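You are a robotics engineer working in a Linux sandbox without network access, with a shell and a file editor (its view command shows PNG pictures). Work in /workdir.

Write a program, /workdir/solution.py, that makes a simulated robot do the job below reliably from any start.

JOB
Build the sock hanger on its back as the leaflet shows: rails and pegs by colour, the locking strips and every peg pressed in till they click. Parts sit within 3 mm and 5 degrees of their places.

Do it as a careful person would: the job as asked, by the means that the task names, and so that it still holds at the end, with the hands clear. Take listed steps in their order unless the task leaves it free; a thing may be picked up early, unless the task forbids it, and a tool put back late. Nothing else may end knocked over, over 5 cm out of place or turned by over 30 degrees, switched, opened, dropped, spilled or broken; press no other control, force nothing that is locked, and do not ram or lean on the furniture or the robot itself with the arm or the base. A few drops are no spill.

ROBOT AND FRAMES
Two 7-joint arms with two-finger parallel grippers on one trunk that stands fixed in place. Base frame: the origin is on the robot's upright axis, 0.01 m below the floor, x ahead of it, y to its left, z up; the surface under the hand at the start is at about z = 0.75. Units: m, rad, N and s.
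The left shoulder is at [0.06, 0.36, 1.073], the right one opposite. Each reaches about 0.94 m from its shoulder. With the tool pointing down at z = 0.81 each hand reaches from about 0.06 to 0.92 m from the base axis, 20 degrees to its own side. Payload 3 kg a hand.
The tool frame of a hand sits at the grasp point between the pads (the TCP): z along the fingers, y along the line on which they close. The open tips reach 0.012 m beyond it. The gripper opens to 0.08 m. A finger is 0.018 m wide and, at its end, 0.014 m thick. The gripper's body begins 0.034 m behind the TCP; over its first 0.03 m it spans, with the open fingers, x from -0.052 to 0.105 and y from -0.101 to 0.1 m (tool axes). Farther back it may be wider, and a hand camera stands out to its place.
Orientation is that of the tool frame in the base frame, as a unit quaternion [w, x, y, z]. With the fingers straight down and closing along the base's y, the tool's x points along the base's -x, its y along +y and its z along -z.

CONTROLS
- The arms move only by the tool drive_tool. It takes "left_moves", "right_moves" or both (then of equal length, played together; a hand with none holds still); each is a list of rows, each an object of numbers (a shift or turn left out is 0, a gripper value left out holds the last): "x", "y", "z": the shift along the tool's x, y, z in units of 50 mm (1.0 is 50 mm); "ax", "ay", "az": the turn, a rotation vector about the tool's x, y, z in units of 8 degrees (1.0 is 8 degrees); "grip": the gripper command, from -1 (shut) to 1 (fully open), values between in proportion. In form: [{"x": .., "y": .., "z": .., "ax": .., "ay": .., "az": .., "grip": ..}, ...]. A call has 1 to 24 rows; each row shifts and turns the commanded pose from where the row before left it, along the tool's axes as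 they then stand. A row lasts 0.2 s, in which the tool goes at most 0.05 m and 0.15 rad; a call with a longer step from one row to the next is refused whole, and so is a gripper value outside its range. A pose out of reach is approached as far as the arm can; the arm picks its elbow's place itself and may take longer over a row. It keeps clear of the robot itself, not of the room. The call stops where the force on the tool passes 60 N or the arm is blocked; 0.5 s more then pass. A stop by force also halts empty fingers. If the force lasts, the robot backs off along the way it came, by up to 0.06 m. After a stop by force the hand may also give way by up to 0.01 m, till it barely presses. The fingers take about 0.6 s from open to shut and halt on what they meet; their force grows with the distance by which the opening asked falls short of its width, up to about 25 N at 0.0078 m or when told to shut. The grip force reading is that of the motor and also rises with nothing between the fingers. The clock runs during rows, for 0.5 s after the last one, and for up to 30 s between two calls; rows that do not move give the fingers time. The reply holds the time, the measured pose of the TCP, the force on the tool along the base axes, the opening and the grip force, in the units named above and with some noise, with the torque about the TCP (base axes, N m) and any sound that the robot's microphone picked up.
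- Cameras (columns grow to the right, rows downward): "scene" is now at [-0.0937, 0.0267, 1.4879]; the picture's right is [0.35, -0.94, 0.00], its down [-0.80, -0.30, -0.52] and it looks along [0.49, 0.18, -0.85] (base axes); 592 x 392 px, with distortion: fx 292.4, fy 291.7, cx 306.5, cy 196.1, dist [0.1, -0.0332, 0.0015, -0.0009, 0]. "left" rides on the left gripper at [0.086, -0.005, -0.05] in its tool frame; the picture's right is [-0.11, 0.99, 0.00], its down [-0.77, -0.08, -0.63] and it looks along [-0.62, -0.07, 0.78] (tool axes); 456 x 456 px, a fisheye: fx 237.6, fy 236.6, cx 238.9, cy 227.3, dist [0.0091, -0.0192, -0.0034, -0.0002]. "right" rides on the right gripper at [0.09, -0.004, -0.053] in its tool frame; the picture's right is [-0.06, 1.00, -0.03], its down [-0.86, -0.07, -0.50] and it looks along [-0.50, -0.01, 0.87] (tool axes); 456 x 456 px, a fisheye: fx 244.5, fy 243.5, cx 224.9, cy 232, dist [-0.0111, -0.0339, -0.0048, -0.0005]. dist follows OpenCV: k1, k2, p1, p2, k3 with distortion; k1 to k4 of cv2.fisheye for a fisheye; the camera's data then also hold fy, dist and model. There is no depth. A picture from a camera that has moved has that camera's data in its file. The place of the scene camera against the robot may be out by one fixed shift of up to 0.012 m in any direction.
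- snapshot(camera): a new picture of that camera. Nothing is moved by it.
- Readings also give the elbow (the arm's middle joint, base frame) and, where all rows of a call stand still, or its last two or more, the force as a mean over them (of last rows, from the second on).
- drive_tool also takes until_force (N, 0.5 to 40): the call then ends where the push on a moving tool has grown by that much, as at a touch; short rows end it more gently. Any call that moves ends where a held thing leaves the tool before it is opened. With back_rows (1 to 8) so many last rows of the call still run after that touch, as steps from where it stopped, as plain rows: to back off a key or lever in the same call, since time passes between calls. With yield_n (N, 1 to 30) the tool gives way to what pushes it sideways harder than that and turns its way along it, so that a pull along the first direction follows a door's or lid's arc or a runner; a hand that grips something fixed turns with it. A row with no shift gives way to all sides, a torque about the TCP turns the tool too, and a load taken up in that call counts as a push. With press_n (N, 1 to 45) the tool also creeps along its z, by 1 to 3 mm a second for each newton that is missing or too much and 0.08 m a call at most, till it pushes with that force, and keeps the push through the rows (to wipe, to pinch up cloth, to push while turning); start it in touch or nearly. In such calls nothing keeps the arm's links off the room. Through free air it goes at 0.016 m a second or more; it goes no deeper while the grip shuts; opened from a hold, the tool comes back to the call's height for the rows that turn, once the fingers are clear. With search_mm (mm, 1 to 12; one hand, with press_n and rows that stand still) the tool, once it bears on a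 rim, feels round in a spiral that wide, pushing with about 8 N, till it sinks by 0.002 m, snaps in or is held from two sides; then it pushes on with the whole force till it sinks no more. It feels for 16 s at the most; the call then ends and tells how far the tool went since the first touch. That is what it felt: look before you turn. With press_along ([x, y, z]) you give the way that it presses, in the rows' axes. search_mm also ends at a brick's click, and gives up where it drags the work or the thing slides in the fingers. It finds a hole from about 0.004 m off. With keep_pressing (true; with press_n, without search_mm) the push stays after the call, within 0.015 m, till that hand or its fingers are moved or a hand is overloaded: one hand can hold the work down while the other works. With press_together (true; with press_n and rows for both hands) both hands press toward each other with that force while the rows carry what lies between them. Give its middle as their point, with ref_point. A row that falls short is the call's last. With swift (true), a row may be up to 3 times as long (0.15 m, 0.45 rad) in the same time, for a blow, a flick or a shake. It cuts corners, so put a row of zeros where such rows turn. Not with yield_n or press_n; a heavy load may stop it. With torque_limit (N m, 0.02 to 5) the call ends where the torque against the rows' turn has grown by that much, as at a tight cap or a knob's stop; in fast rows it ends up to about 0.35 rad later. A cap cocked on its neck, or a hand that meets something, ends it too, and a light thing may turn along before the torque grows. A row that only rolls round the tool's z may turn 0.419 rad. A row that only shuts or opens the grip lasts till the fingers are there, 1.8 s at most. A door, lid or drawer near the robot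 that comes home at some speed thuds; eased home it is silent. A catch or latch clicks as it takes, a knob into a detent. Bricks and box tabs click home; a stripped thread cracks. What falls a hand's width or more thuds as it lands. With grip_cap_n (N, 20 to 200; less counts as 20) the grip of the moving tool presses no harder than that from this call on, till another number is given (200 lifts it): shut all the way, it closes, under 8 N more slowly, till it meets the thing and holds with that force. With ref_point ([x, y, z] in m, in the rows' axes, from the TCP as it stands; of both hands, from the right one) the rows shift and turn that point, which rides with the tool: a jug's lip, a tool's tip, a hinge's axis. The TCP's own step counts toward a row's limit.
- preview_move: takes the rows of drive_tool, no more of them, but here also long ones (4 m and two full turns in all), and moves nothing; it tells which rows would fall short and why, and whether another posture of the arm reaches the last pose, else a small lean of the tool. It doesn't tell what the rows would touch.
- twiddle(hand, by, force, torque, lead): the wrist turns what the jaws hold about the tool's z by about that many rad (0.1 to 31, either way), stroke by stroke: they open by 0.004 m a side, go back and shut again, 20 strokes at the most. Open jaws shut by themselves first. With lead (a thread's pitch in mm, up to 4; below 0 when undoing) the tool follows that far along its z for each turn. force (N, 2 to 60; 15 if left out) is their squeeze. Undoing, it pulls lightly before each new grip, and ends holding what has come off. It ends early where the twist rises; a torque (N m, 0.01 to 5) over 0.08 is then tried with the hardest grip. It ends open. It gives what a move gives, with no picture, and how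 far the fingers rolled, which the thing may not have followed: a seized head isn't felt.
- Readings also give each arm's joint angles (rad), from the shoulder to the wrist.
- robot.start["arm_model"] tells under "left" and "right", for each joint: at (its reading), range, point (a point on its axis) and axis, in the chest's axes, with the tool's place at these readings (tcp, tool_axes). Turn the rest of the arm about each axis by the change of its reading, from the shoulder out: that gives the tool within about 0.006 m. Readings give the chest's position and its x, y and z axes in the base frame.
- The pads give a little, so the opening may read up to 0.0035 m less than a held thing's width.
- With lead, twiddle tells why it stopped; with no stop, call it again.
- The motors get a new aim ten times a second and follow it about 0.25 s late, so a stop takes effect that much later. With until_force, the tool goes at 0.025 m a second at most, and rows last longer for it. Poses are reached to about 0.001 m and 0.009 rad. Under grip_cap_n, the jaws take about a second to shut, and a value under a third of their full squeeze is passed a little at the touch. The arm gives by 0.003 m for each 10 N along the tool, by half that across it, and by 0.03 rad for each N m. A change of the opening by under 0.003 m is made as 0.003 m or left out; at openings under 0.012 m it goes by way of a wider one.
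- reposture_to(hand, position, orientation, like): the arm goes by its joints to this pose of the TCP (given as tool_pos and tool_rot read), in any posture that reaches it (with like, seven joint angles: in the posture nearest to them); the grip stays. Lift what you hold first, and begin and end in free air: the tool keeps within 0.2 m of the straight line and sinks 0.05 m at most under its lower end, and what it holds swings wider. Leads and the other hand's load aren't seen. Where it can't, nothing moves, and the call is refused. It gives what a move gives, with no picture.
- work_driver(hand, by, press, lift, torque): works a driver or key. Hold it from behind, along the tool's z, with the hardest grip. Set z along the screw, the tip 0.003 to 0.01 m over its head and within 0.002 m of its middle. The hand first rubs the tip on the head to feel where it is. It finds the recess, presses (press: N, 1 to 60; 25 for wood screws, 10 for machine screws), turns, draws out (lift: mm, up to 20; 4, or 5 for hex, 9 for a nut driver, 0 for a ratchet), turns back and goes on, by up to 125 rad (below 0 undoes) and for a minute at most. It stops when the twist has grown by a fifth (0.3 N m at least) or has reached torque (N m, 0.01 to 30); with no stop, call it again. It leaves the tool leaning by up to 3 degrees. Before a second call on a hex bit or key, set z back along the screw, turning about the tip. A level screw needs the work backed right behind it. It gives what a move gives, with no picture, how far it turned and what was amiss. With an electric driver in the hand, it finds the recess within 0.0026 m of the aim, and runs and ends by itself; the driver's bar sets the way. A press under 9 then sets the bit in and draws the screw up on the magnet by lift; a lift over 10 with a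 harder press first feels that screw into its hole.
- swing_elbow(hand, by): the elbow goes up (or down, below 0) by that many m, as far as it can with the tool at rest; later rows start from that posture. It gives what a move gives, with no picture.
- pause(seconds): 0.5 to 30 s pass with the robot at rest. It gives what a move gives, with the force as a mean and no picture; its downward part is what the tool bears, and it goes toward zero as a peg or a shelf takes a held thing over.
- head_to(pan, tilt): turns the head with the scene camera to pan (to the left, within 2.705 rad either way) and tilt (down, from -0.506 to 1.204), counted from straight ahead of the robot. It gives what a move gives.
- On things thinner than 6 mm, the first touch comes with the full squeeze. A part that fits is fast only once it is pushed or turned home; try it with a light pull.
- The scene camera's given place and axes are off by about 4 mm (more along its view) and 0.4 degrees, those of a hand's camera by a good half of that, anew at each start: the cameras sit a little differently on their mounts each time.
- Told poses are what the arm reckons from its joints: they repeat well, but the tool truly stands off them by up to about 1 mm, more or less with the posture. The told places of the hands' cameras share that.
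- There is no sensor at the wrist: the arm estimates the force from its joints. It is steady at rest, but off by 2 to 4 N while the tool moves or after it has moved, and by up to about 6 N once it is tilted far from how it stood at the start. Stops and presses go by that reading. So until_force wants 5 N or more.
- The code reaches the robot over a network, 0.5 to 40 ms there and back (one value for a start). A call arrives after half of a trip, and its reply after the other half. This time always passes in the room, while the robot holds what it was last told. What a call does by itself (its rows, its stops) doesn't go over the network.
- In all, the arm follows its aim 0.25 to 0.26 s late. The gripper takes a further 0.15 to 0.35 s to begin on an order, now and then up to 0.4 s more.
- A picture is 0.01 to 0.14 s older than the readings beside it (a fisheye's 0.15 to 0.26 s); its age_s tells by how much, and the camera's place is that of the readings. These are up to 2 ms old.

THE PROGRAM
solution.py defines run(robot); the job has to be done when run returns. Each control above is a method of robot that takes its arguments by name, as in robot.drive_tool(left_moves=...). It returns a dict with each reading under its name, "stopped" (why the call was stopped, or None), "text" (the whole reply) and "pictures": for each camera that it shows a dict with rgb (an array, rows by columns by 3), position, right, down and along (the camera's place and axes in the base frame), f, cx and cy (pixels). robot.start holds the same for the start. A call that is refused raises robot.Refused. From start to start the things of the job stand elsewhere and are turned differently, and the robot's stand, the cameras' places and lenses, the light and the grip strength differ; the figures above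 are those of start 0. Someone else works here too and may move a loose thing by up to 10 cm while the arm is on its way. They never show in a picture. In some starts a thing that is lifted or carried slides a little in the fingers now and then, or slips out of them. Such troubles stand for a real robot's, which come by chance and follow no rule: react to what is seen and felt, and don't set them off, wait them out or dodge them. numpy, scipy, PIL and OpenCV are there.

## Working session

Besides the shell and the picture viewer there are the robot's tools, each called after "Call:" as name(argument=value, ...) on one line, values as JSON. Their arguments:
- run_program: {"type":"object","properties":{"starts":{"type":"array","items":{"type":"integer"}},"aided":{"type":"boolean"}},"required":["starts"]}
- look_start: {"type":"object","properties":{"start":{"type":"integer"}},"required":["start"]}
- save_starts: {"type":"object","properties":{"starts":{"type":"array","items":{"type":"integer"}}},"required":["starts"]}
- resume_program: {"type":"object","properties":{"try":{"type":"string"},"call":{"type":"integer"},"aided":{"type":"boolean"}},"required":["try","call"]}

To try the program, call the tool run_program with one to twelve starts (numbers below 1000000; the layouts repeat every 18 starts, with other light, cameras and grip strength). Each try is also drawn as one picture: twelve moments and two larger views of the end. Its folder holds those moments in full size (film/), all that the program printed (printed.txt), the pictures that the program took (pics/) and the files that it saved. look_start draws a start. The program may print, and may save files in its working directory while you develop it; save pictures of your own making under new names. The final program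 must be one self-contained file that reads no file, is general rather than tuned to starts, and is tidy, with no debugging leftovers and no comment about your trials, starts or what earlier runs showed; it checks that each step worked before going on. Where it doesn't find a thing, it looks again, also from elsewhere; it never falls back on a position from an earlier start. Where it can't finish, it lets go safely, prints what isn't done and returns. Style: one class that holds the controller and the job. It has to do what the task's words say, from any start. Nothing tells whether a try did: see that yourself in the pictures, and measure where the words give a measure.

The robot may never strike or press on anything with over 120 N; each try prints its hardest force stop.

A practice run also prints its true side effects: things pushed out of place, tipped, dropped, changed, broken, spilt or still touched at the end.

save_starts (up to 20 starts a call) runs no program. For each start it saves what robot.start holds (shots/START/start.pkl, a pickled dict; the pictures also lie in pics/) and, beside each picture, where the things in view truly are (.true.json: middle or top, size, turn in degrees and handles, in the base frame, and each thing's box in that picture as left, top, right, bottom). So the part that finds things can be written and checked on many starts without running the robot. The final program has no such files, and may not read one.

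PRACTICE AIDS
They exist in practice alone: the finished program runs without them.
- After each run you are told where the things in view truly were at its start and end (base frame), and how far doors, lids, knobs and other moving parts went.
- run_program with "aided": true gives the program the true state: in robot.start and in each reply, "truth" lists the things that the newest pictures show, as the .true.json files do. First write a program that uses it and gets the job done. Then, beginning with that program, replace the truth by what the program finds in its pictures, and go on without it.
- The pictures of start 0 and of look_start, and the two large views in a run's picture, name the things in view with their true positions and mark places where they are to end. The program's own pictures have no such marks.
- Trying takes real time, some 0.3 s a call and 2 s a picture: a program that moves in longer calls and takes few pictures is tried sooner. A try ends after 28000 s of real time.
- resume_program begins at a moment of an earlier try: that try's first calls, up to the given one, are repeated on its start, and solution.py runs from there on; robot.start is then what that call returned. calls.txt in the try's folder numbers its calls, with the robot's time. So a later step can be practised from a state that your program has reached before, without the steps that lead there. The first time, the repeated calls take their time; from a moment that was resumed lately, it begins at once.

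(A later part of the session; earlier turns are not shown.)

Call:
resume_program(try="048_start175", call=437, aided=true)

```text
start 175: the program ran to its end; ended at 1118 s after 114 calls; force stops 0; side effects: none; picture: runs/050_start175/film.png
truly, at the start (base frame, m): hanger frame middle [0.566, 0.119, 0.743], turned -84.0 degrees; blue rail middle [0.658, 0.395, 0.737], turned 89.0 degrees; yellow rail middle [0.499, 0.303, 0.737], turned 117.0 degrees; green rail middle [0.402, 0.101, 0.737], turned 2.0 degrees; pink rail middle [0.718, 0.153, 0.737], turned 164.0 degrees; blue swivel peg middle [0.652, -0.112, 0.771], turned 102.0 degrees; blue swivel peg middle [0.644, -0.158, 0.771], turned -97.0 degrees; blue swivel peg middle [0.584, -0.195, 0.771], turned 129.0 degrees; yellow swivel peg middle [0.694, -0.168, 0.771], turned 25.0 degrees; yellow swivel peg middle [0.661, -0.066, 0.771], turned -92.0 degrees; yellow swivel peg middle [0.611, -0.056, 0.771], turned 101.0 degrees; green swivel peg middle [0.686, -0.214, 0.771], turned -55.0 degrees; green swivel peg middle [0.593, -0.148, 0.771], turned 54.0 degrees; green swivel peg middle [0.635, -0.204, 0.771], turned -13.0 degrees; pink swivel peg middle [0.712, -0.076, 0.771], turned -3.0 degrees; pink swivel peg middle [0.602, -0.102, 0.771], turned 30.0 degrees
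truly, at the end (base frame, m): hanger frame middle [0.562, 0.12, 0.743], turned -82.0 degrees; blue rail middle [0.548, 0.221, 0.745], turned 98.0 degrees; yellow rail middle [0.557, 0.154, 0.745], turned 98.0 degrees; green rail middle [0.566, 0.087, 0.745], turned 98.0 degrees; pink rail middle [0.576, 0.02, 0.745], turned -82.0 degrees; blue swivel peg middle [0.597, 0.227, 0.776], turned 97.0 degrees; blue swivel peg middle [0.549, 0.221, 0.776], turned -83.0 degrees; blue swivel peg middle [0.5, 0.214, 0.776], turned 97.0 degrees; yellow swivel peg middle [0.511, 0.169, 0.764], turned 99.0 degrees; yellow swivel peg middle [0.557, 0.154, 0.776], turned -82.0 degrees; yellow swivel peg middle [0.509, 0.147, 0.776], turned 98.0 degrees; green swivel peg middle [0.686, -0.214, 0.771], turned -55.0 degrees; green swivel peg middle [0.593, -0.149, 0.771], turned 54.0 degrees; green swivel peg middle [0.635, -0.205, 0.771], turned -12.0 degrees; pink swivel peg middle [0.712, -0.076, 0.771], turned -2.0 degrees; pink swivel peg middle [0.602, -0.103, 0.771], turned 30.0 degrees
Stopped: the yellow peg 10 is nowhere to be seen. Not put in: yellow peg, green peg, green peg, green peg, pink peg, pink peg, pink peg.
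s0.938 G41 (LOST@0)(face 0 t0 z6) yP[room@7 c36][CART@7(search white frame@20) [ 2. -1. -0.]](LOST@20)(face 0 t0 z6)[CART@49(search white frame@58) [ 1. -2.  1.]][CART@58(search white frame@67) [-0.  0.  0.]](LOST@67) tilts 180,
```

```bash
cd /workdir && wc -l src/*.py && cat dev/mk.sh && sed -n 1,420p src/d_job.py
```

```text
  332 src/a_geometry.py
  272 src/b_vision.py
   64 src/c_reach.py
 1078 src/d_job.py
 1746 total
#!/bin/sh
# mk.sh [dev class file]: builds solution.py
cd /workdir
if [ -n "$1" ]; then cat src/*.py dev/wrap.py "$@" > solution.py; else cat src/*.py > solution.py; fi
python3 -c "import ast;ast.parse(open('solution.py').read())" && wc -l solution.py


# ---------------------------------------------------------------- the job

def grips(tips, offsets=(0,), pitch=0, roll=0, yaws=(0, 180)):
    """A choice of grips, in mm and degrees. `tips` maps the fingertips' height over the underside to a cost."""
    return Record(tips=tips, offsets=offsets, pitches=range(-pitch, pitch + 1, 4),
                  rolls=range(-roll, roll + 1, 6), yaws=np.array(yaws) * DEG)


GRIPS = {
    "rail": grips({3: 0, 5.5: 0.3}, range(-75, 76, 15), 12, 12),
    "strip": grips({3: 0}, range(-100, 101, 20), 12, 12),
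    "peg": grips({34: 0, 41: 1.5, 48: 4}, pitch=16),
}
GRIPS_TO_PASS_ON = {  # these leave room for the other hand
    "rail": grips({3: 0}, (-30, -45, -60), roll=12),
    "strip": grips({4: 0}, (-20, -40, -60, -80), roll=12),
    "peg": grips({2.5: 0}, (-16,), yaws=(0,)),
}
GRIPS_TO_FETCH = {**GRIPS, "peg": grips({2.5: 0, 5: 1, 7.5: 3, 12: 5}, (-16, 0, 12, 24), 36, 12,
                                        [end + skew for end in (0, 180) for skew in (0, 20, -20, 40, -40)])}
PLAIN_GRIPS = {kind: grips(choice.tips, choice.offsets) for kind, choice in GRIPS_TO_FETCH.items()}
RESTS = {"rail": (0, 128, -128), "strip": (0, 45, -45)}  # where a bar can lie across the frame, in mm
ENTRY = {"rail": FRAME_TOP - SLOT_FLOOR, "strip": STUD_HEIGHT, "peg": STEM}  # how deep a part goes in
CALIBRATION_VIEWS = ((0.21, 0, 0, -8), (0.13, 0, -75, 20), (0.11, -0.08, 0, 0),  # height, aside, yaw and pitch
                     (0.11, 0.08, 0, 0), (0.13, 0, 75, 20), (0.08, 0, 20, -12))
ON_TABLE = spread(4, 4, 1, 0.2, 0.2, 2)
ROUGHLY = spread(8, 8, 1, 0.2, 0.2, 3), (12, 8, 5, 3, 2)
UPRIGHT = Record(turns=[turn(z=yaw * DEG) for yaw in range(0, 180, 30)],
                 loose=spread(0.2, 0.2, 0.1, 0.1, 0.1, 15), radii=(3, 2, 2))
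LEANING = Record(turns=[turn(y=y * DEG) for y in (0, 8, -8, 16, -16)] + [turn(x=x * DEG) for x in (11, -11)],
                 loose=spread(0.5, 0.5, 0.5, 5, 5, 8), radii=(8, 5, 3, 2, 2))
WIGGLE = np.array([(1, 1, 0), (1, -1, 0), (1, 0, 1), (1, 0, -1),
                   (-1, 0, -1), (-1, 0, 1), (-1, -1, 0), (-1, 1, 0), (0, 0, 0)])
NUDGES = [shift(x * MM / 2, y * MM) @ turn(y=-x / 92)  # half shift, half swing: they move a peg's tip by x and y mm
          for x, y in ((0, 0), (0, 0), (1.6, 0), (-1.6, 0), (3.2, 0), (-3.2, 0), (0, 1.4), (0, -1.4),
                       (2, 1.4), (-2, -1.4), (2, -1.4), (-2, 1.4), (4.8, 0), (-4.8, 0))]
SAG = 28 * MM  # how far a part can slide down in the fingers and still be held
DOWN = 2.7 * MM  # how near its full depth a part is felt when it is in
LOOK_HEIGHT = 50 * MM
LIGHT_PUSH, FIRM_PUSH = 14, 49
MOST_GIVE = 60 * MM  # more than the arm yields under a firm push
GRIP_FORCE, PAD_GIVE = 42, 0.4 * MM
ASLANT, ASKEW = 3 * DEG, 25 * DEG  # the lean that is too much in a hole, and in the hand
SLIGHT, AWKWARD, BLOCKED = 3, 9, 60  # costs of a grip: no matter, worth a detour, not to be tried


def site(seat):
    """The pose of a part that is in the seat."""
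    return seat.holder.pose @ seat.place


def cheapest(plans):
    return min(plans, key=lambda plan: plan.cost, default=Record(cost=np.inf))


class Stuck(Exception):
    """The job can't go on."""


class HangerBuilder:
    def __init__(self, robot):
        self.robot = robot
        self.reading = robot.start
        self.hand = None  # the hand at work; the other one is parked
        self.load = self.hold = None  # the part in that hand, and its pose there
        self.mounts = dict.fromkeys((*HANDS, "scene"), np.eye(4))
        self.scale, self.table = 1.0, 0.745
        self.height_errors = {}  # by how much each calibrated arm reckons its hand too high
        self.frame, self.block = thing_of("frame", "white"), thing_of("block", "wood")
        self.leaflet, self.tin = thing_of("leaflet", "white"), thing_of("tin", "blue")
        self.rails = [thing_of("rail", colour) for colour in COLOURS]
        self.strips = [thing_of("strip", "orange", number) for number in (1, 2)]
        self.things = [self.frame, self.block, self.leaflet, self.tin, *self.rails, *self.strips]
        self.steps, self.stands = [], []  # the seats step by step, and the holes of the block
        self.ground = None  # an outline within which there surely is table
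        self.clicked = False

    # ------------------------------------------------------------ what is where

    def group(self, base):
        return [base] + [thing for thing in self.things if thing.base is base]

    def others(self, *but):
        return [thing for thing in self.things if thing.pose is not None and thing not in but]

    def size(self, thing):
        return 1.0 if thing in (self.leaflet, self.tin) else self.scale

    def solids(self, *but):
        return [(thing.pose, thing.shape.boxes * self.size(thing)) for thing in self.others(*but)]

    def obstacles(self, *but):
        return np.concatenate([np.zeros((0, 3))] + [carry(thing.pose, thing.shape.skin * self.size(thing))
                                                    for thing in self.others(*but)])

    def room(self, pose, gap, points):
        """How far each box of the hand is from the points and from the table."""
        boxes = hand_boxes(gap)
        return np.minimum(box_distance(points, pose, boxes), (boxes * pose[2, :3]).min(1).sum(1) + pose[2, 3] - self.table)

    def note_pose(self, thing, pose):
        for rider in self.group(thing)[1:]:
            rider.pose = pose @ inv(thing.pose) @ rider.pose
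        thing.pose = pose

    def note_seat(self, part, seat, pose):
        part.seat, part.base, part.pose = seat, seat and seat.base, pose

    def seat_in(self, holder, kind, colour, x, y, z, yaw=0.0):
        return Record(name=f"{holder.name} {x} {y}", holder=holder, kind=kind, colour=colour,
                      base=self.block if holder is self.block else self.frame,
                      place=level(*np.array([x, y, z]) * self.scale, yaw))

    def over_frame(self, part):
        return np.all(abs(inv(self.frame.pose) @ part.pose)[:2, 3] / self.scale < FRAME_HALF)

    def free(self, seats, *but):
        return [seat for seat in seats if all(thing.seat is not seat for thing in self.others(*but))]

    def free_holes(self, part):
        """Where a peg may stand. In the rail of another colour it could snap in for good."""
        return [seat for seat in self.free(sum(self.steps[2:], self.stands))
                if seat.kind == part.kind and seat.colour in (None, part.colour)]

    # ------------------------------------------------------------ moving

    def read(self, name):
        return self.reading[f"{self.hand}_{name}"]

    def pose(self):
        pose = shift(*self.read("tool_pos"))
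        pose[:3, :3] = Rotation.from_quat(np.roll(self.read("tool_rot"), -1)).as_matrix()
        return raised(pose @ TOOL_TO_HAND, -self.height_errors.get(self.hand, 0))

    def fell_short(self):
        return "out of reach" in self.reading["text"]

    def drive(self, way=(), gap=None, stride=45 * MM, still=0, **options):
        """Moves the hand through the poses. Returns why it was stopped, or None."""
        poses = [self.pose()]
        for pose in way:
            poses += straight(poses[-1], pose, stride)
        tools = [pose @ TOOL_TO_HAND for pose in poses]
        rows = [dict(zip(ROW_KEYS, (untwist(inv(a) @ b) / ROW_UNITS).tolist())) for a, b in zip(tools, tools[1:])]
        rows += [{} for _ in range(still if rows else max(still, 1))]
        if gap is not None:
            rows[0]["grip"] = float(np.clip(2 * gap / FULLY_OPEN - 1, -1, 1))
        for first in range(0, len(rows), 24):
            self.reading = self.robot.drive_tool(**{f"{self.hand}_moves": rows[first:first + 24]}, **options)
            self.clicked |= any(sound in str(self.reading.get("heard")) for sound in ("snap", "click"))
            if self.reading["stopped"] or self.fell_short():
                break
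        if self.load:
            self.load.pose = self.pose() @ self.hold
        return self.reading["stopped"]

    def lifted_clear(self, pose, points, gap):
        """The pose, raised till the hand and its load are well clear of the points."""
        points = points[norm(points[:, :2] - pose[:2, 3], axis=1) < 0.27]
        while True:
            pose = within_reach(self.hand, pose)
            room = self.room(pose, gap, points).min()
            if self.load:
                boxes = self.load.shape.boxes * self.scale + np.array(box(8 * MM, 8 * MM, -SAG, 0.1))
                room = min(room, box_distance(points, pose @ self.hold, boxes).min())
            if room > 12 * MM:
                return pose
            pose = raised(pose, 5 * MM)

    def glide(self, goal, gap=None):
        """Goes to the goal as low as the things on the way allow."""
        points, goal = self.obstacles(self.load), within_reach(self.hand, goal)
        way = [self.lifted_clear(pose, points, max(gap or 0, self.read("finger_gap")))
               for pose in sweep(self.hand, self.pose(), goal)]
        heights = np.array([max(pose[2, 3], 0 if self.load else self.table + 0.11) for pose in way])
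        heights = np.maximum.reduce([heights, np.r_[heights[1:], 0], np.r_[0, heights[:-1]]])
        heights = np.minimum(np.maximum.accumulate(heights), np.maximum.accumulate(heights[::-1])[::-1])
        way = [within_reach(self.hand, at_height(pose, z)) for pose, z in zip(way, heights)]
        stopped = self.drive(way + run_in(goal), gap, still=2)
        if stopped and "left the tool" not in stopped:
            raise Stuck(f"the {self.hand} arm was stopped on its way")

    def travel(self, goal, gap=None):
        """Goes to the goal, by way of a better posture where a joint runs out of travel."""
        self.glide(goal, gap)
        if self.fell_short():
            self.unwind()
            self.glide(goal, gap)

    def square_up(self, pose):
        """Goes to a pose high over the table and brings the elbow back over the arm there."""
        self.glide(pose)
        quaternion = Rotation.from_matrix((pose @ TOOL_TO_HAND)[:3, :3]).as_quat()
        with suppress(self.robot.Refused):
            self.reading = self.robot.reposture_to(
                hand=self.hand, position=pose[:3, 3].tolist(), orientation=np.roll(quaternion, 1).tolist(),
                like=[float(heading(pose)), -0.4, 0.0, 2.5, 0.0, 1.0, 0.0])

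    def unwind(self):
        self.square_up(level(*shoulder(self.hand), 10 * DEG * SIDE[self.hand]) @ shift(0.42, 0, -0.01))

    def park(self):
        self.square_up(level(*shoulder(self.hand), 65 * DEG * SIDE[self.hand]) @ shift(0.46, 0, -0.03))

    def use(self, hand):
        if self.hand not in (None, hand):
            self.park()
        self.hand = hand

    # ------------------------------------------------------------ looking

    def look(self, camera=None):
        camera = camera or self.hand
        picture = self.robot.snapshot(camera=camera)["pictures"][camera]
        pose = raised(camera_pose(picture) @ self.mounts[camera], -self.height_errors.get(camera, 0))
        if camera == "scene":
            return view_of(picture, pose)
        return view_of(picture, pose, self.pose(), self.read("finger_gap"))

    def look_at(self, pose, height=0.15, aside=0.0, yaw=0, pitch=0):
        over = level(*pose[:2, 3], self.table + height, bearing(self.hand, pose) + yaw * DEG)
        self.travel(over @ shift(0.01, aside) @ turn(y=pitch * DEG), None if self.load else FULLY_OPEN)
        return self.look()

    def look_round(self, pose, height, turned):
        return [self.look_at(pose, height, 0, yaw + turned, abs(yaw) / 5) for yaw in (52, 0, -52)]

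    def measure(self, thing, views, guess=None, loose=ON_TABLE, radii=(7, 4, 2.5, 2)):
        """Fits a thing, with all that sits in it, near where it is expected. Tells whether it is there."""
        group = self.group(thing)
        result = fit(group, thing.pose if guess is None else guess, views, self.size(thing), loose,
                     self.solids(*group), radii)
        if thing in (self.frame, self.block):
            result.pose = level(*result.pose[:2, 3], self.table, heading(result.pose))
        seen = (result.share if thing.kind == "peg" else result.support) > 0.4
        if seen:
            self.note_pose(thing, result.pose)
        return seen

    def guesses(self, thing, views):
        """Poses on the table at which the views show the thing's outline."""
        colours = {thing.colour} | {member.colour for member in self.group(thing) if member.kind == "strip"}
        chart = top_map(views, colours, self.table + 0.7 * thing.shape.size[2], self.solids(*self.others(self.load)),
                        COLOURS if thing in (self.frame, self.block) else ())
        before = 0.0 if thing.pose is None else heading(thing.pose)
        poses = [level(x, y, self.table, before + wrap(yaw - before, np.pi)) for score, x, y, yaw
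                 in matches(chart, thing.shape.boxes * self.size(thing), 4, thing is self.leaflet) if score > 0.35]
        twins = [other for other in self.others(thing) if (other.kind, other.colour) == (thing.kind, thing.colour)]
        return [pose for pose in poses if apart(pose, self.frame.pose)[0] < (0.9 if thing is self.tin else 0.72)
                and all(apart(pose, twin.pose)[0] > 28 * MM for twin in twins)]

    def search(self, thing, views):
        """Finds a thing anywhere on the table. The views grow by those that this takes."""
        elsewhere, visits = [0.0, 0.25, 0.5, -0.25], []
        while len(visits) < 8:
            for guess in self.guesses(thing, views)[:2]:
                skin = carry(guess, thing.shape.skin[::5] * self.size(thing))
                near = [view for view in views if apart(view.pose, guess)[0] < 0.4]
                own = [view for place, view in visits if apart(guess, place)[0] < 40 * MM]
                if own or any(in_sight(view, skin).mean() > 0.85 for view in near):
                    choices = [view for view in views if view.hand is not None], own
                    if any(self.measure(thing, some, guess, *ROUGHLY) for some in choices):
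                        return
                if not own:
                    views.append(self.look_at(guess))
                    visits.append((guess, views[-1]))
                    break
            else:
                if not elsewhere:
                    break
                place = shift(y=elsewhere.pop(0) * SIDE[self.hand]) @ self.frame.pose
                views += [self.look_at(place, 0.22), self.look("scene")]
        raise Stuck(f"the {thing.name} is nowhere to be seen")

    # ------------------------------------------------------------ the survey

    def spot_frame(self, view):
        """Finds the frame before its size and the table's height are known."""
        chart = top_map([view], ["white"], self.table + FRAME_TOP / 2)
        (_, x, y, yaw), size = max((matches(chart, self.frame.shape.boxes * k, 1)[0], k)
                                   for k in (0.88, 0.94, 1.0, 1.06, 1.12))
        result = fit([self.frame], level(x, y, self.table, yaw), [view], size, spread(8, 8, 0.1, 0.3, 0.3, 3),
                     radii=(10, 7, 4, 2, 2), camera_loose=np.r_[np.full(6, 1e-6), 0.1])
        if result.support > 0.5:
            self.frame.pose, self.scale = result.pose, result.scale
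        return result.support > 0.5

    def find_frame(self):
        pan, head_tilt = self.reading["head pan, tilt"]
        for turned in (0.0, 0.35, -0.35):
            if turned:
                self.reading = self.robot.head_to(pan=pan + turned, tilt=head_tilt)
            if self.spot_frame(self.look("scene")):
                return
        raise Stuck("the frame is nowhere to be seen")

    def calibrate(self):
        """Fits the hand camera's mount, the kit's scale and the table's height to views of the frame."""
        camera_loose = np.r_[spread(1.6, 1.6, 3, 0.25, 0.25, 0.25), 0.06]
        for needed in (0.72, 0.6, 0.5):
            views = [self.look_at(self.frame.pose, *where) for where in CALIBRATION_VIEWS]
            for _ in filter(self.spot_frame, views):
                result = fit([self.frame], self.frame.pose, views, self.scale, spread(8, 8, 20, 0.2, 0.2, 3),
                             radii=(14, 10, 6, 3, 2, 2), camera_loose=camera_loose)
                if result.support > needed:
                    self.table = self.table if self.height_errors else result.pose[2, 3]
                    self.height_errors[self.hand] = error = result.pose[2, 3] - self.table
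                    self.frame.pose = raised(result.pose, -error)
                    self.scale, self.mounts[self.hand] = result.scale, result.mount
                    for view in views:
                        view.pose = raised(view.pose @ result.mount, -error)
                    return views
        raise Stuck("the frame can't be measured")

    def colour_at(self, points, views, solids=()):
        votes = [np.mean(np.concatenate([[0], *(sample(mask(view, colour), project(view, points))
                                                [in_sight(view, points, solids)] for view in views)]))
                 for colour in COLOURS]
        return COLOURS[np.argmax(votes)] if max(votes) > 0.3 else None

    def find_seats(self, views):
        """Lists the leaflet's steps. The marks on the frame's spine tell which rail goes where."""
        marks = [self.colour_at(carry(self.frame.pose, box_tops([box(4 * MM, 8 * MM, 0, 6 * MM, y=y)]) * self.scale),
                                views) for y in SLOT_Y]
        if set(marks) != set(COLOURS):
            raise Stuck("the colour marks on the frame can't be read")
        self.steps = [
            [self.seat_in(self.frame, "rail", colour, 0, y, SLOT_FLOOR) for colour, y in zip(marks, SLOT_Y)],
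            [self.seat_in(self.frame, "strip", "orange", x, 0, FRAME_TOP, np.pi / 2) for x in (BEAM_X, -BEAM_X)],
            *([self.seat_in(rail, "peg", rail.colour, x, 0, RAIL[2] - STEM) for x in HOLE_X] for rail in self.rails)]

    def standing_fit(self, colour, seat, views, solids, posture=UPRIGHT, turned=UNTURNED):
        """The best fit of a peg that stands in the seat."""
        peg, start = thing_of("peg", colour), site(seat) @ turned
        fits = [fit([peg], start @ more, views, self.scale, posture.loose, solids, posture.radii)
                for more in posture.turns]
        best = max(fits, key=lambda result: result.share - tilt(inv(start) @ result.pose))
        return Record(**vars(best), shape=peg.shape, seat=seat)

    def pegs_in_block(self, views):
        solids = [(self.block.pose @ stand.place, SHAPES["peg"].boxes * self.scale) for stand in self.stands]
        for i, stand in enumerate(self.stands):
            around = solids[:i] + solids[i + 1:] + self.solids()
            colour = self.colour_at(carry(solids[i][0], [(0, 0, z * MM) for z in range(42, 63, 4)]), views, around)
            if colour:
                peg = thing_of("peg", colour, i + 1)
                self.note_seat(peg, stand, self.standing_fit(colour, stand, views, around).pose)
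                yield peg

    def find_pegs(self, views):
        self.stands = [self.seat_in(self.block, "peg", None, x, y, BLOCK[2] - STEM) for x, y in BLOCK_HOLES]
        for turned in (0, 20, -20):
            self.search(self.block, views)
            views = self.look_round(self.block.pose, 0.17, turned)
            pegs = list(self.pegs_in_block(views)) if self.measure(self.block, views) else []
            if sorted(peg.colour for peg in pegs) == sorted(COLOURS * len(HOLE_X)):
                self.things += pegs
                return
        raise Stuck("the pegs can't be made out")

    def survey(self):
        for hand in HANDS:
            self.use(hand)
        self.park()
        self.find_frame()
        overview = self.look("scene")
        self.find_pegs([overview, *self.calibrate()])
        self.tin.pose = next(iter(self.guesses(self.tin, [overview])), None)
        self.use("left")
        views = [self.look("scene"), *self.calibrate()]
        self.find_seats(views[1:])
        views += [self.look_at(shift(0.03, aside) @ self.frame.pose, 0.19) for aside in (0.26, 0.48)]
        for thing in (self.leaflet, *self.rails, *self.strips):
            self.search(thing, views)
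        corners = np.concatenate([carry(pose, box_corners(boxes)) for pose, boxes in self.solids(self.tin)])
        self.ground = cv2.convexHull(np.float32(corners[:, :2]))

    # ------------------------------------------------------------ choosing a grip

    def strain(self, hand, pose, gap, points):
        """A cost that grows as a pose gets hard to reach or comes close to other things."""
        reach = min(reach_margin(hand, pose), reach_margin(hand, raised(pose, 45 * MM)))
        if reach < 3 * MM:
            return np.inf
        room = self.room(pose, gap, points)
        shortfall = 1 - np.array([reach / (25 * MM), room[:4].min() / (14 * MM), room[4:].min() / (4 * MM)])
        return np.maximum(shortfall, 0) ** 3 @ (3, 8, 5) + 0.1 * abs(wrap(heading(pose) - bearing(hand, pose)))

    def jostles(self, part, start, end, points):
        """Whether moving the part between these poses would push it against one of the points, or under it."""
        column = part.shape.boxes * self.scale * (1, 1, 0) + np.array(box(0, 0, 4 * MM, 0.1))
        before, after = (box_distance(points, pose, column).min() for pose in (start, end))
        return after < min(before, 3 * MM) - 0.5 * MM

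    def best_grip(self, part, seat=None, source=None, choices=GRIPS, ignoring=()):
        """The easiest way to take the part and, if a seat is given, to set it in there with the same hand."""
        choice, boxes = choices[part.kind], part.shape.boxes * self.scale
        source = part.pose if source is None else source
        target = site(seat) if seat else source
        points, highest = self.obstacles(part, *ignoring), (part.shape.size[2] - 4 * MM) * self.scale
        here, there = (points[norm(points - pose[:3, 3], axis=1) < 0.24] for pose in (source, target))
        yaws = [yaw for yaw in choice.yaws if not self.jostles(part, source, source @ turn(z=wrap(yaw, np.pi)), here)]
        best = Record(cost=np.inf)
        for hand, tip, offset, pitch in sorted(product(HANDS, choice.tips, choice.offsets, choice.pitches),
                                               key=lambda option: abs(option[2]) / 30 + abs(option[3]) / 8):
            cost = abs(offset) / 30 + abs(pitch) / 8 + 0.3 * (hand != self.hand) + choice.tips[tip]
            if cost > best.cost:
                continue
            width = max(2 * high[1] for low, high in boxes if low[0] - 9 * MM < offset * MM < high[0] + 9 * MM)
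            grip = shift(offset * MM, 0, (tip * self.scale + 12 + min(abs(pitch) / 8, 3)) * MM) @ turn(y=pitch * DEG)
            extra, end = min((self.strain(hand, target @ turn(z=end) @ grip, width + 8 * MM, there) if seat else 0, end)
                             for end in (0, np.pi))
            for yaw, roll, play in product(yaws, choice.rolls, (18, 11, 6)):
                skew = abs(np.tan(yaw))
                total = cost + extra + abs(roll) / 4 + 3 * skew + 8 / play - 8 / 18
                gap = width + (play + 26 * skew) * MM
                rise = (gap / 2 + 10 * MM) * abs(roll) * DEG
                if total < best.cost and tip * MM * self.scale + rise < highest:
```

```bash
cd /workdir && sed -n 420,760p src/d_job.py
```

```text
                if total < best.cost and tip * MM * self.scale + rise < highest:
                    grasp = turn(z=yaw) @ raised(grip, rise) @ turn(x=roll * DEG)
                    total += self.strain(hand, source @ grasp, gap, here)
                    if total < best.cost:
                        best = Record(cost=total, seat=seat, hand=hand, grasp=grasp, gap=gap, turned=turn(z=end - yaw))
        return best

    def direct_plan(self, part, seats, source=None):
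        return cheapest(self.best_grip(part, seat, source) for seat in seats)

    def plan_for(self, part, seats):
        """The next move of a part. A peg may have to be stood where the other hand can take it over."""
        plans = [self.direct_plan(part, seats)]
        if plans[0].cost > AWKWARD:
            for stand in self.free_holes(part):
                plans.append(self.best_grip(part, stand))
                if plans[-1].cost < plans[0].cost:
                    plans[-1].cost += 2 + self.direct_plan(part, seats, site(stand)).cost
        return cheapest(plans)

    def onward_plan(self, seats):
        """The easiest of the seats for the part as it is held now."""
        points, gap = self.obstacles(self.load), self.width(self.load) + 8 * MM
        return cheapest(
            Record(cost=self.strain(self.hand, site(seat) @ turned @ inv(self.hold), gap, points),
                   seat=seat, turned=turned) for seat, turned in product(seats, EITHER_WAY))

    # ------------------------------------------------------------ handling a part

    def width(self, part):
        return part.shape.size[1] * self.scale

    def holding(self):
        return self.read("finger_gap") > 2.5 * MM and self.read("grasp_force") > 8

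    def dropped(self):
        return self.load is not None and not self.holding()

    def upright(self, peg):
        hole = site(peg.seat)
        return level(*hole[:3, 3], heading(peg.pose))

    def stance(self, peg, views, least):
        """The pose of a peg in its hole. It counts as upright unless it plainly leans by more than `least`."""
        turned = turn(*untwist(inv(site(peg.seat)) @ peg.pose)[3:])
        seen = self.standing_fit(peg.colour, peg.seat, views, self.solids(peg), LEANING, turned)
        pose = seen.pose if seen.share > 0.42 else peg.pose
        return pose if tilt(pose) > least else self.upright(peg)

    def take(self, part, plan):
        """Grips the part and lifts it. Tells whether it is in the hand."""
        if plan.cost > BLOCKED:
            raise Stuck(f"neither hand can get at the {part.name}")
        expected = part.pose
        self.use(plan.hand)
        self.travel(part.pose @ plan.grasp @ shift(z=LOOK_HEIGHT), plan.gap)
        views = [self.look()]
        if not self.measure(part.base or part, views):
            if part.base:
                self.search(part.base, [self.look_at(part.pose)])
            else:
                self.find_again(part)
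            return False
        if part.seat:
            part.pose = self.stance(part, views, 2 * ASLANT)
        if not close(part.pose, expected, 6 * MM, max(5 * DEG, tilt(expected) / 2)):
            return False
        self.drive(run_in(part.pose @ plan.grasp @ shift(z=38 * MM)))
        if self.close_on(part, part.pose @ plan.grasp, plan.gap):
            seat, self.load, part.base, part.seat = part.seat, part, None, None
            return self.draw_out(part, seat)
        self.find_again(part)
        if part.seat and any(close(part.pose @ turned, expected, 6 * MM, 25 * DEG) for turned in EITHER_WAY):
            part.pose = part.pose @ turn(z=np.pi / 2)  # the peg is in its place, so it stands crosswise
        return False

    def draw_out(self, part, seat):
        """Lifts the held part. Tells whether it came free: one that takes the frame along is put back."""
        resting, within = self.pose(), part.kind == "peg" and self.over_frame(part)
        self.lift(17 * MM)
        if not (within and self.holding()) or self.measure(self.frame, [self.look()]):
            return True
        self.touch(resting)
        self.note_seat(part, seat, part.pose)
        self.let_go(self.width(part) + 4 * MM)
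        views = self.look_round(part.pose, 0.13, 0)
        if not self.measure(self.frame, views, None, *ROUGHLY):
            self.search(self.frame, views)
        if seat:
            self.straighten(part, self.stance(part, views, 0))
        else:
            self.uncover(part)
        return False

    def close_on(self, part, grasp, gap):
        """Goes in to the grasp and shuts the fingers. Backs out again unless they meet the part.

        The width that they meet settles on which face a fallen part lies, except on a peg's tapered flanks.
        """
        self.drive([grasp], until_force=12)
        if apart(self.pose(), grasp)[0] < 4 * MM:
            self.drive(gap=0.0, grip_cap_n=GRIP_FORCE)
            faces = [part.shape] + [shape for shape in LYING[part.kind] if shape.righted and part.shape.righted]
            misfits = [abs(self.read("finger_gap") + PAD_GIVE - shape.size[1] * self.scale) for shape in faces]
            fitting, tapered = min(misfits) < 2 * MM, part.shape is LYING["peg"][1]
            if self.holding() and (fitting or tapered):
                part.shape = part.shape if tapered else faces[np.argmin(misfits)]
                self.hold = squared(inv(self.pose()) @ part.pose, part.shape.size[2] * self.scale)
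                return True
        self.let_go(gap)
        return False

    def let_go(self, gap, back=50 * MM):
        self.load = None
        self.drive(gap=gap)
        self.drive([self.pose() @ shift(z=back)], stride=20 * MM, still=2)

    def seen_in_hand(self, part, view):
        """The held part's pose. A long slide between the pads counts only where it is plain to see.

        A peg is seen edge on, so only its place across the pads is taken from its edges.
        """
        def fitted(guess, play):
            return fit([part], guess, [view], self.scale, spread(play, 0.7, play, 0.4, play, 1), (), (10, 6, 3, 2, 2))

        if part.kind == "peg":
            snug = fitted(part.pose, 0.1)
            return snug.pose if snug.share > 0.5 else part.pose
        snug, slid = fitted(part.pose, 0.7), fitted(part.pose, 5)
        if slid.support < 0.4:
            slid = max((fitted(self.pose() @ turn(y=pitch * DEG) @ self.hold @ shift(x * MM), 6)
                        for x, pitch in product(range(-96, 97, 12), (0, 8, -8, 16, -16))), key=merit)
        return slid.pose if merit(slid) > merit(snug) + 0.15 else snug.pose

    def home(self, plan):
        """The hand's pose with its load in the seat."""
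        return site(plan.seat) @ plan.turned @ inv(self.hold)

    def line_up(self, part, plan, aside=0.0):
        """Brings the held part over its seat and measures both in one view, which it returns."""
        holder, base = plan.seat.holder, plan.seat.base
        for _ in range(2):
            self.travel(raised(self.home(plan), LOOK_HEIGHT) @ shift(y=aside))
            if not self.holding():
                return None
            view, expected = self.look(), base.pose
            part.pose = self.seen_in_hand(part, view)
            self.hold = inv(self.pose()) @ part.pose
            if not self.measure(base, [view]):
                self.search(base, [self.look_at(base.pose, 0.2)])
            elif apart(base.pose, expected)[0] < 6 * MM:
                break
        if holder is not base:
            self.measure(holder, [view], loose=spread(0.5, 0.5, 0.02, 0.01, 0.01, 0.3), radii=(3, 2))
        return view

    def touch(self, home):
        """Lowers the hand till it meets something. Returns how high over home that is."""
        if not self.dropped():
            self.drive([raised(home, -SAG)], until_force=7)
        return self.pose()[2, 3] - home[2, 3]

    def push_in(self, home, snap=(0, 0)):
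        """Pushes straight down, then takes the push off. Returns how high over home the hand stayed.

        The push gets firm where it is resisted between the two heights of `snap`, and light again
        where that gives way before the part could slip in the fingers. The arm yields sideways
        under load, so every step also steers it back over the seat.
        """
        aim, limit = self.pose(), LIGHT_PUSH
        for _ in range(30):
            height, push = self.pose()[2, 3] - home[2, 3], self.read("wrist_force")[2]
            if snap[0] < height < snap[1] and push > 7:
                limit = FIRM_PUSH
            if self.clicked or push > limit or height < -SAG or self.dropped():
                break
            goal = raised(home, height - 2.5 * MM)
            aim = goal @ inv(self.pose()) @ aim
            if self.drive([goal], still=1) or apart(aim, self.pose())[0] > MOST_GIVE:
                aim = self.pose()
            if self.pose()[2, 3] < goal[2, 3] and push < 0.8 * self.read("grasp_force"):
                limit = LIGHT_PUSH
        self.drive([self.pose() @ inv(aim) @ self.pose()], stride=6 * MM)
        return height

    def press(self, home, snap=(0, 0)):
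        self.travel(raised(home, STEM + SAG), None if self.load else 0.0)
        self.touch(home)
        return self.push_in(home, snap)

    def lift(self, by):
        self.drive([raised(self.pose(), by)], stride=6 * MM)

    def seat_peg(self, peg, plan, firm, misses):
        """Puts the peg's stem into the hole. Tells whether it went in.

        Where the tip shows out of place or has missed the hole, it is first set down beside the
        hole. That tells how far the peg has slid in the fingers; the rest is a swing.
        """
        view, rim = self.line_up(peg, plan, 25 * MM), STEM * self.scale

        def swing():  # the tip doesn't stand out against the wooden block
            return 0.0 if plan.seat.holder is self.block else peg_swing(view, peg.colour, self.hold, self.scale)

        if self.holding() and (misses % 3 == 1 or abs(swing()) > 7 * DEG):
            self.hold = self.hold @ shift(z=rim - self.press(self.home(plan) @ shift(y=6 * MM * self.scale)))
            if abs(swing()) > (6 if misses else 10) * DEG:
                self.hold = turn(y=swing()) @ self.hold
            self.lift(STEM)
        if tilt(self.hold) > ASKEW or not self.holding():
            return False
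        home = self.home(plan) @ NUDGES[misses]
        snap = (-SAG if firm else 1.5 * MM, rim - 0.9 * MM) if plan.seat.colour == peg.colour else (0, 0)
        height = self.press(home, snap)
        for x in (0.9 * MM, -0.9 * MM):
            if DOWN < height < snap[1] and not self.clicked:  # jammed in the mouth of the hole
                self.drive([raised(home, height + 2 * MM) @ shift(x)])
                height = self.push_in(home @ shift(x), snap)
        if abs(height) < DOWN:
            self.hold = inv(raised(home, height)) @ self.home(plan) @ self.hold
        return abs(height) < DOWN

    def seat_bar(self, bar, plan):
        """Lays a rail or a strip into its seat, wiggling it if it catches. Tells whether it went in."""
        self.line_up(bar, plan)
        home = self.home(plan)
        if self.holding():
            self.travel(raised(home, ENTRY[bar.kind] + SAG))
        for size in (2.5, 3.5, None):
            low = self.touch(home) < 4 * MM
            if not self.holding():
                break
            if low and (self.clicked or tilt(self.seen_in_hand(bar, self.look())) < 1.5 * DEG):
                return self.push_in(home) < DOWN
            if size:
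                self.drive([bar.pose @ level(x * MM, y * MM, 0, 0.6 * yaw * DEG) @ inv(self.hold)
                            for x, y, yaw in size * WIGGLE], stride=3 * MM,
                           press_n=10, press_along=(-(home @ TOOL_TO_HAND)[2, :3]).tolist())
        return False

    def leave(self, part, plan):
        """Lets go of the part in its seat and draws the hand back."""
        self.note_seat(part, plan.seat, site(plan.seat) @ plan.turned)
        self.let_go(self.width(part) + 8 * MM)

    def press_home(self, strip):
        """Presses on the strip with the shut fingertips. Tells whether it clicked."""
        points = self.obstacles(strip)
        for x in (0, STUD_Y, -STUD_Y):
            tops = [strip.pose @ level(x * self.scale, 0, STRIP[2] * self.scale + 12 * MM, yaw * DEG)
                    for yaw in range(0, 360, 45)]
            plan = cheapest(Record(cost=self.strain(hand, top, 0.0, points) + (hand != self.hand), hand=hand, top=top)
                            for hand, top in product(HANDS, tops))
            if not self.clicked and plan.cost < AWKWARD:
                self.use(plan.hand)
                self.press(plan.top, (-SAG, 5 * MM))
                self.lift(SAG)
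        return self.clicked

    def straighten(self, peg, leaning):
        """Grips a peg as it leans in its hole and presses it upright, firmly if it has yet to click."""
        upright, peg.pose = self.upright(peg), leaning
        plan = self.best_grip(peg)
        if plan.cost < BLOCKED:
            self.use(plan.hand)
            self.travel(leaning @ plan.grasp @ shift(z=LOOK_HEIGHT), plan.gap)
            self.clicked = False
            if self.close_on(peg, leaning @ plan.grasp, plan.gap):
                self.push_in(upright @ plan.grasp, (0, 0) if peg.done else (-SAG, STEM))
                self.let_go(plan.gap)
            peg.done |= self.clicked
        peg.pose = upright

    def check_row(self, seats):
        """Looks at a finished row of pegs from the side, and straightens those that lean."""
        for turned in (0, 10, -10):
            views = self.look_round(seats[0].holder.pose, 0.13, turned)
            if self.measure(self.frame, views):
                stances = [(peg, self.stance(peg, views, ASLANT)) for peg in self.things if peg.seat in seats]
                leaning = [(peg, pose) for peg, pose in stances if tilt(pose) > ASLANT]
                for peg, pose in leaning:
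                    self.straighten(peg, pose)
                if not leaning:
                    return

    def lies_flush(self, rail):
        views, place = [self.look()], inv(self.frame.pose) @ rail.pose
        seen = self.measure(self.frame, views) and self.measure(rail, views, loose=spread(2, 1, 4, 1, 3, 1))
        return seen and close(self.frame.pose @ place, rail.pose, 2.5 * MM, 2 * DEG)

    # ------------------------------------------------------------ a part that has fallen

    def propped(self, shape, pose):
        """Whether a lying shape at this pose has an end off the table, and nothing sunk into it."""
        ends = carry(pose, np.outer((-0.5, 0.5), (shape.size[0], 0, 0)))
        lowest = carry(pose, shape.edges[:, 0] * self.scale)[:, 2].min()
        return ends[:, 2].max() > self.table + 5 * MM and lowest > self.table - 4 * MM and tilt(pose) < 40 * DEG

    def charts_of(self, part, views, within):
        """Heights with a map each of the part's colour round where it was lost. Known things are left out."""
        copies = [Record(**{**vars(view), "masks": {}}) for view in (*views, self.look("scene"))]
        for view, other in product(copies, self.others(part)):
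            if other.colour == part.colour or other is self.leaflet:
                blank_out(view, part.colour, carry(other.pose, other.shape.hull * self.size(other)))
        near = np.hypot(MAP_X[:, None] - part.pose[0, 3], MAP_Y - part.pose[1, 3]) < within + part.shape.size.max() / 2
        return [(z, top_map(copies, [part.colour], z, self.solids(part)) * near)
                for z in self.table + np.arange(8, 63, 9) * MM]

    def lying_fits(self, part, views, charts):
        """Fits of a part that lies on any face, on the table or across other things."""
        outline = np.array([box(part.shape.size.max() / 2, 8 * MM, 0, 0)]) * self.scale
        found = sorted((*matches(chart, outline, 1)[0], z) for z, chart in charts)
        ends = (0, np.pi) if part.kind == "peg" else (0,)
        for (_, x, y, yaw, z), shape, end in product(found[-2:], LYING[part.kind], ends):
            lying = [Record(**{**vars(part), "shape": shape})]
            starts = [(level(x, y, self.table, yaw + end), spread(6, 6, 0.7, 0.3, 0.3, 8))]
            starts += [(level(x, y, z, yaw + end) @ turn(y=slope * DEG) @ shift(z=-shape.size[2] / 2),
                        spread(6, 6, 6, play, play, 8)) for slope, play in ((0, 0.3), (0, 6), (9, 6), (-9, 6))]
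            for guess, loose in starts:
                result = fit(lying, guess, views, self.scale, loose, self.solids(part), (12, 8, 5, 3, 2, 2))
                if guess is starts[0][0] or self.propped(shape, result.pose):
                    yield Record(**vars(result), shape=shape, seat=None)

    def balancing_fits(self, part, views, charts):
        """Fits of a peg that has come to stand on its stem outside the holes."""
        column = cv2.blur(np.min([chart for _, chart in charts], axis=0), (3, 3))
        i, j = np.unravel_index(column.argmax(), column.shape)
        if part.kind == "peg" and column[i, j] > 0.3:
            peg = thing_of("peg", part.colour)
            for floor, turned in product((0, BLOCK[2], FRAME_TOP), UPRIGHT.turns):
                result = fit([peg], shift(MAP_X[i], MAP_Y[j], self.table + floor * self.scale) @ turned, views,
                             self.scale, spread(4, 4, 2, 0.2, 0.2, 15), self.solids(part), LEANING.radii)
                yield Record(**vars(result), shape=peg.shape, seat=None)

    def find_again(self, part):
        """Looks for a part that isn't where it should be, and for what it may have shifted."""
        self.load = part.base = part.seat = None
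        place = part.pose
        holes = [hole for hole in self.free_holes(part)
                 if norm((site(hole) - place)[:2, 3]) < 30 * MM]
        for turned, within in ((0, 0.15), (0, 0.15), (25, 0.3), (-25, 0.3), (0, 0.5), (25, 0.5)):
```

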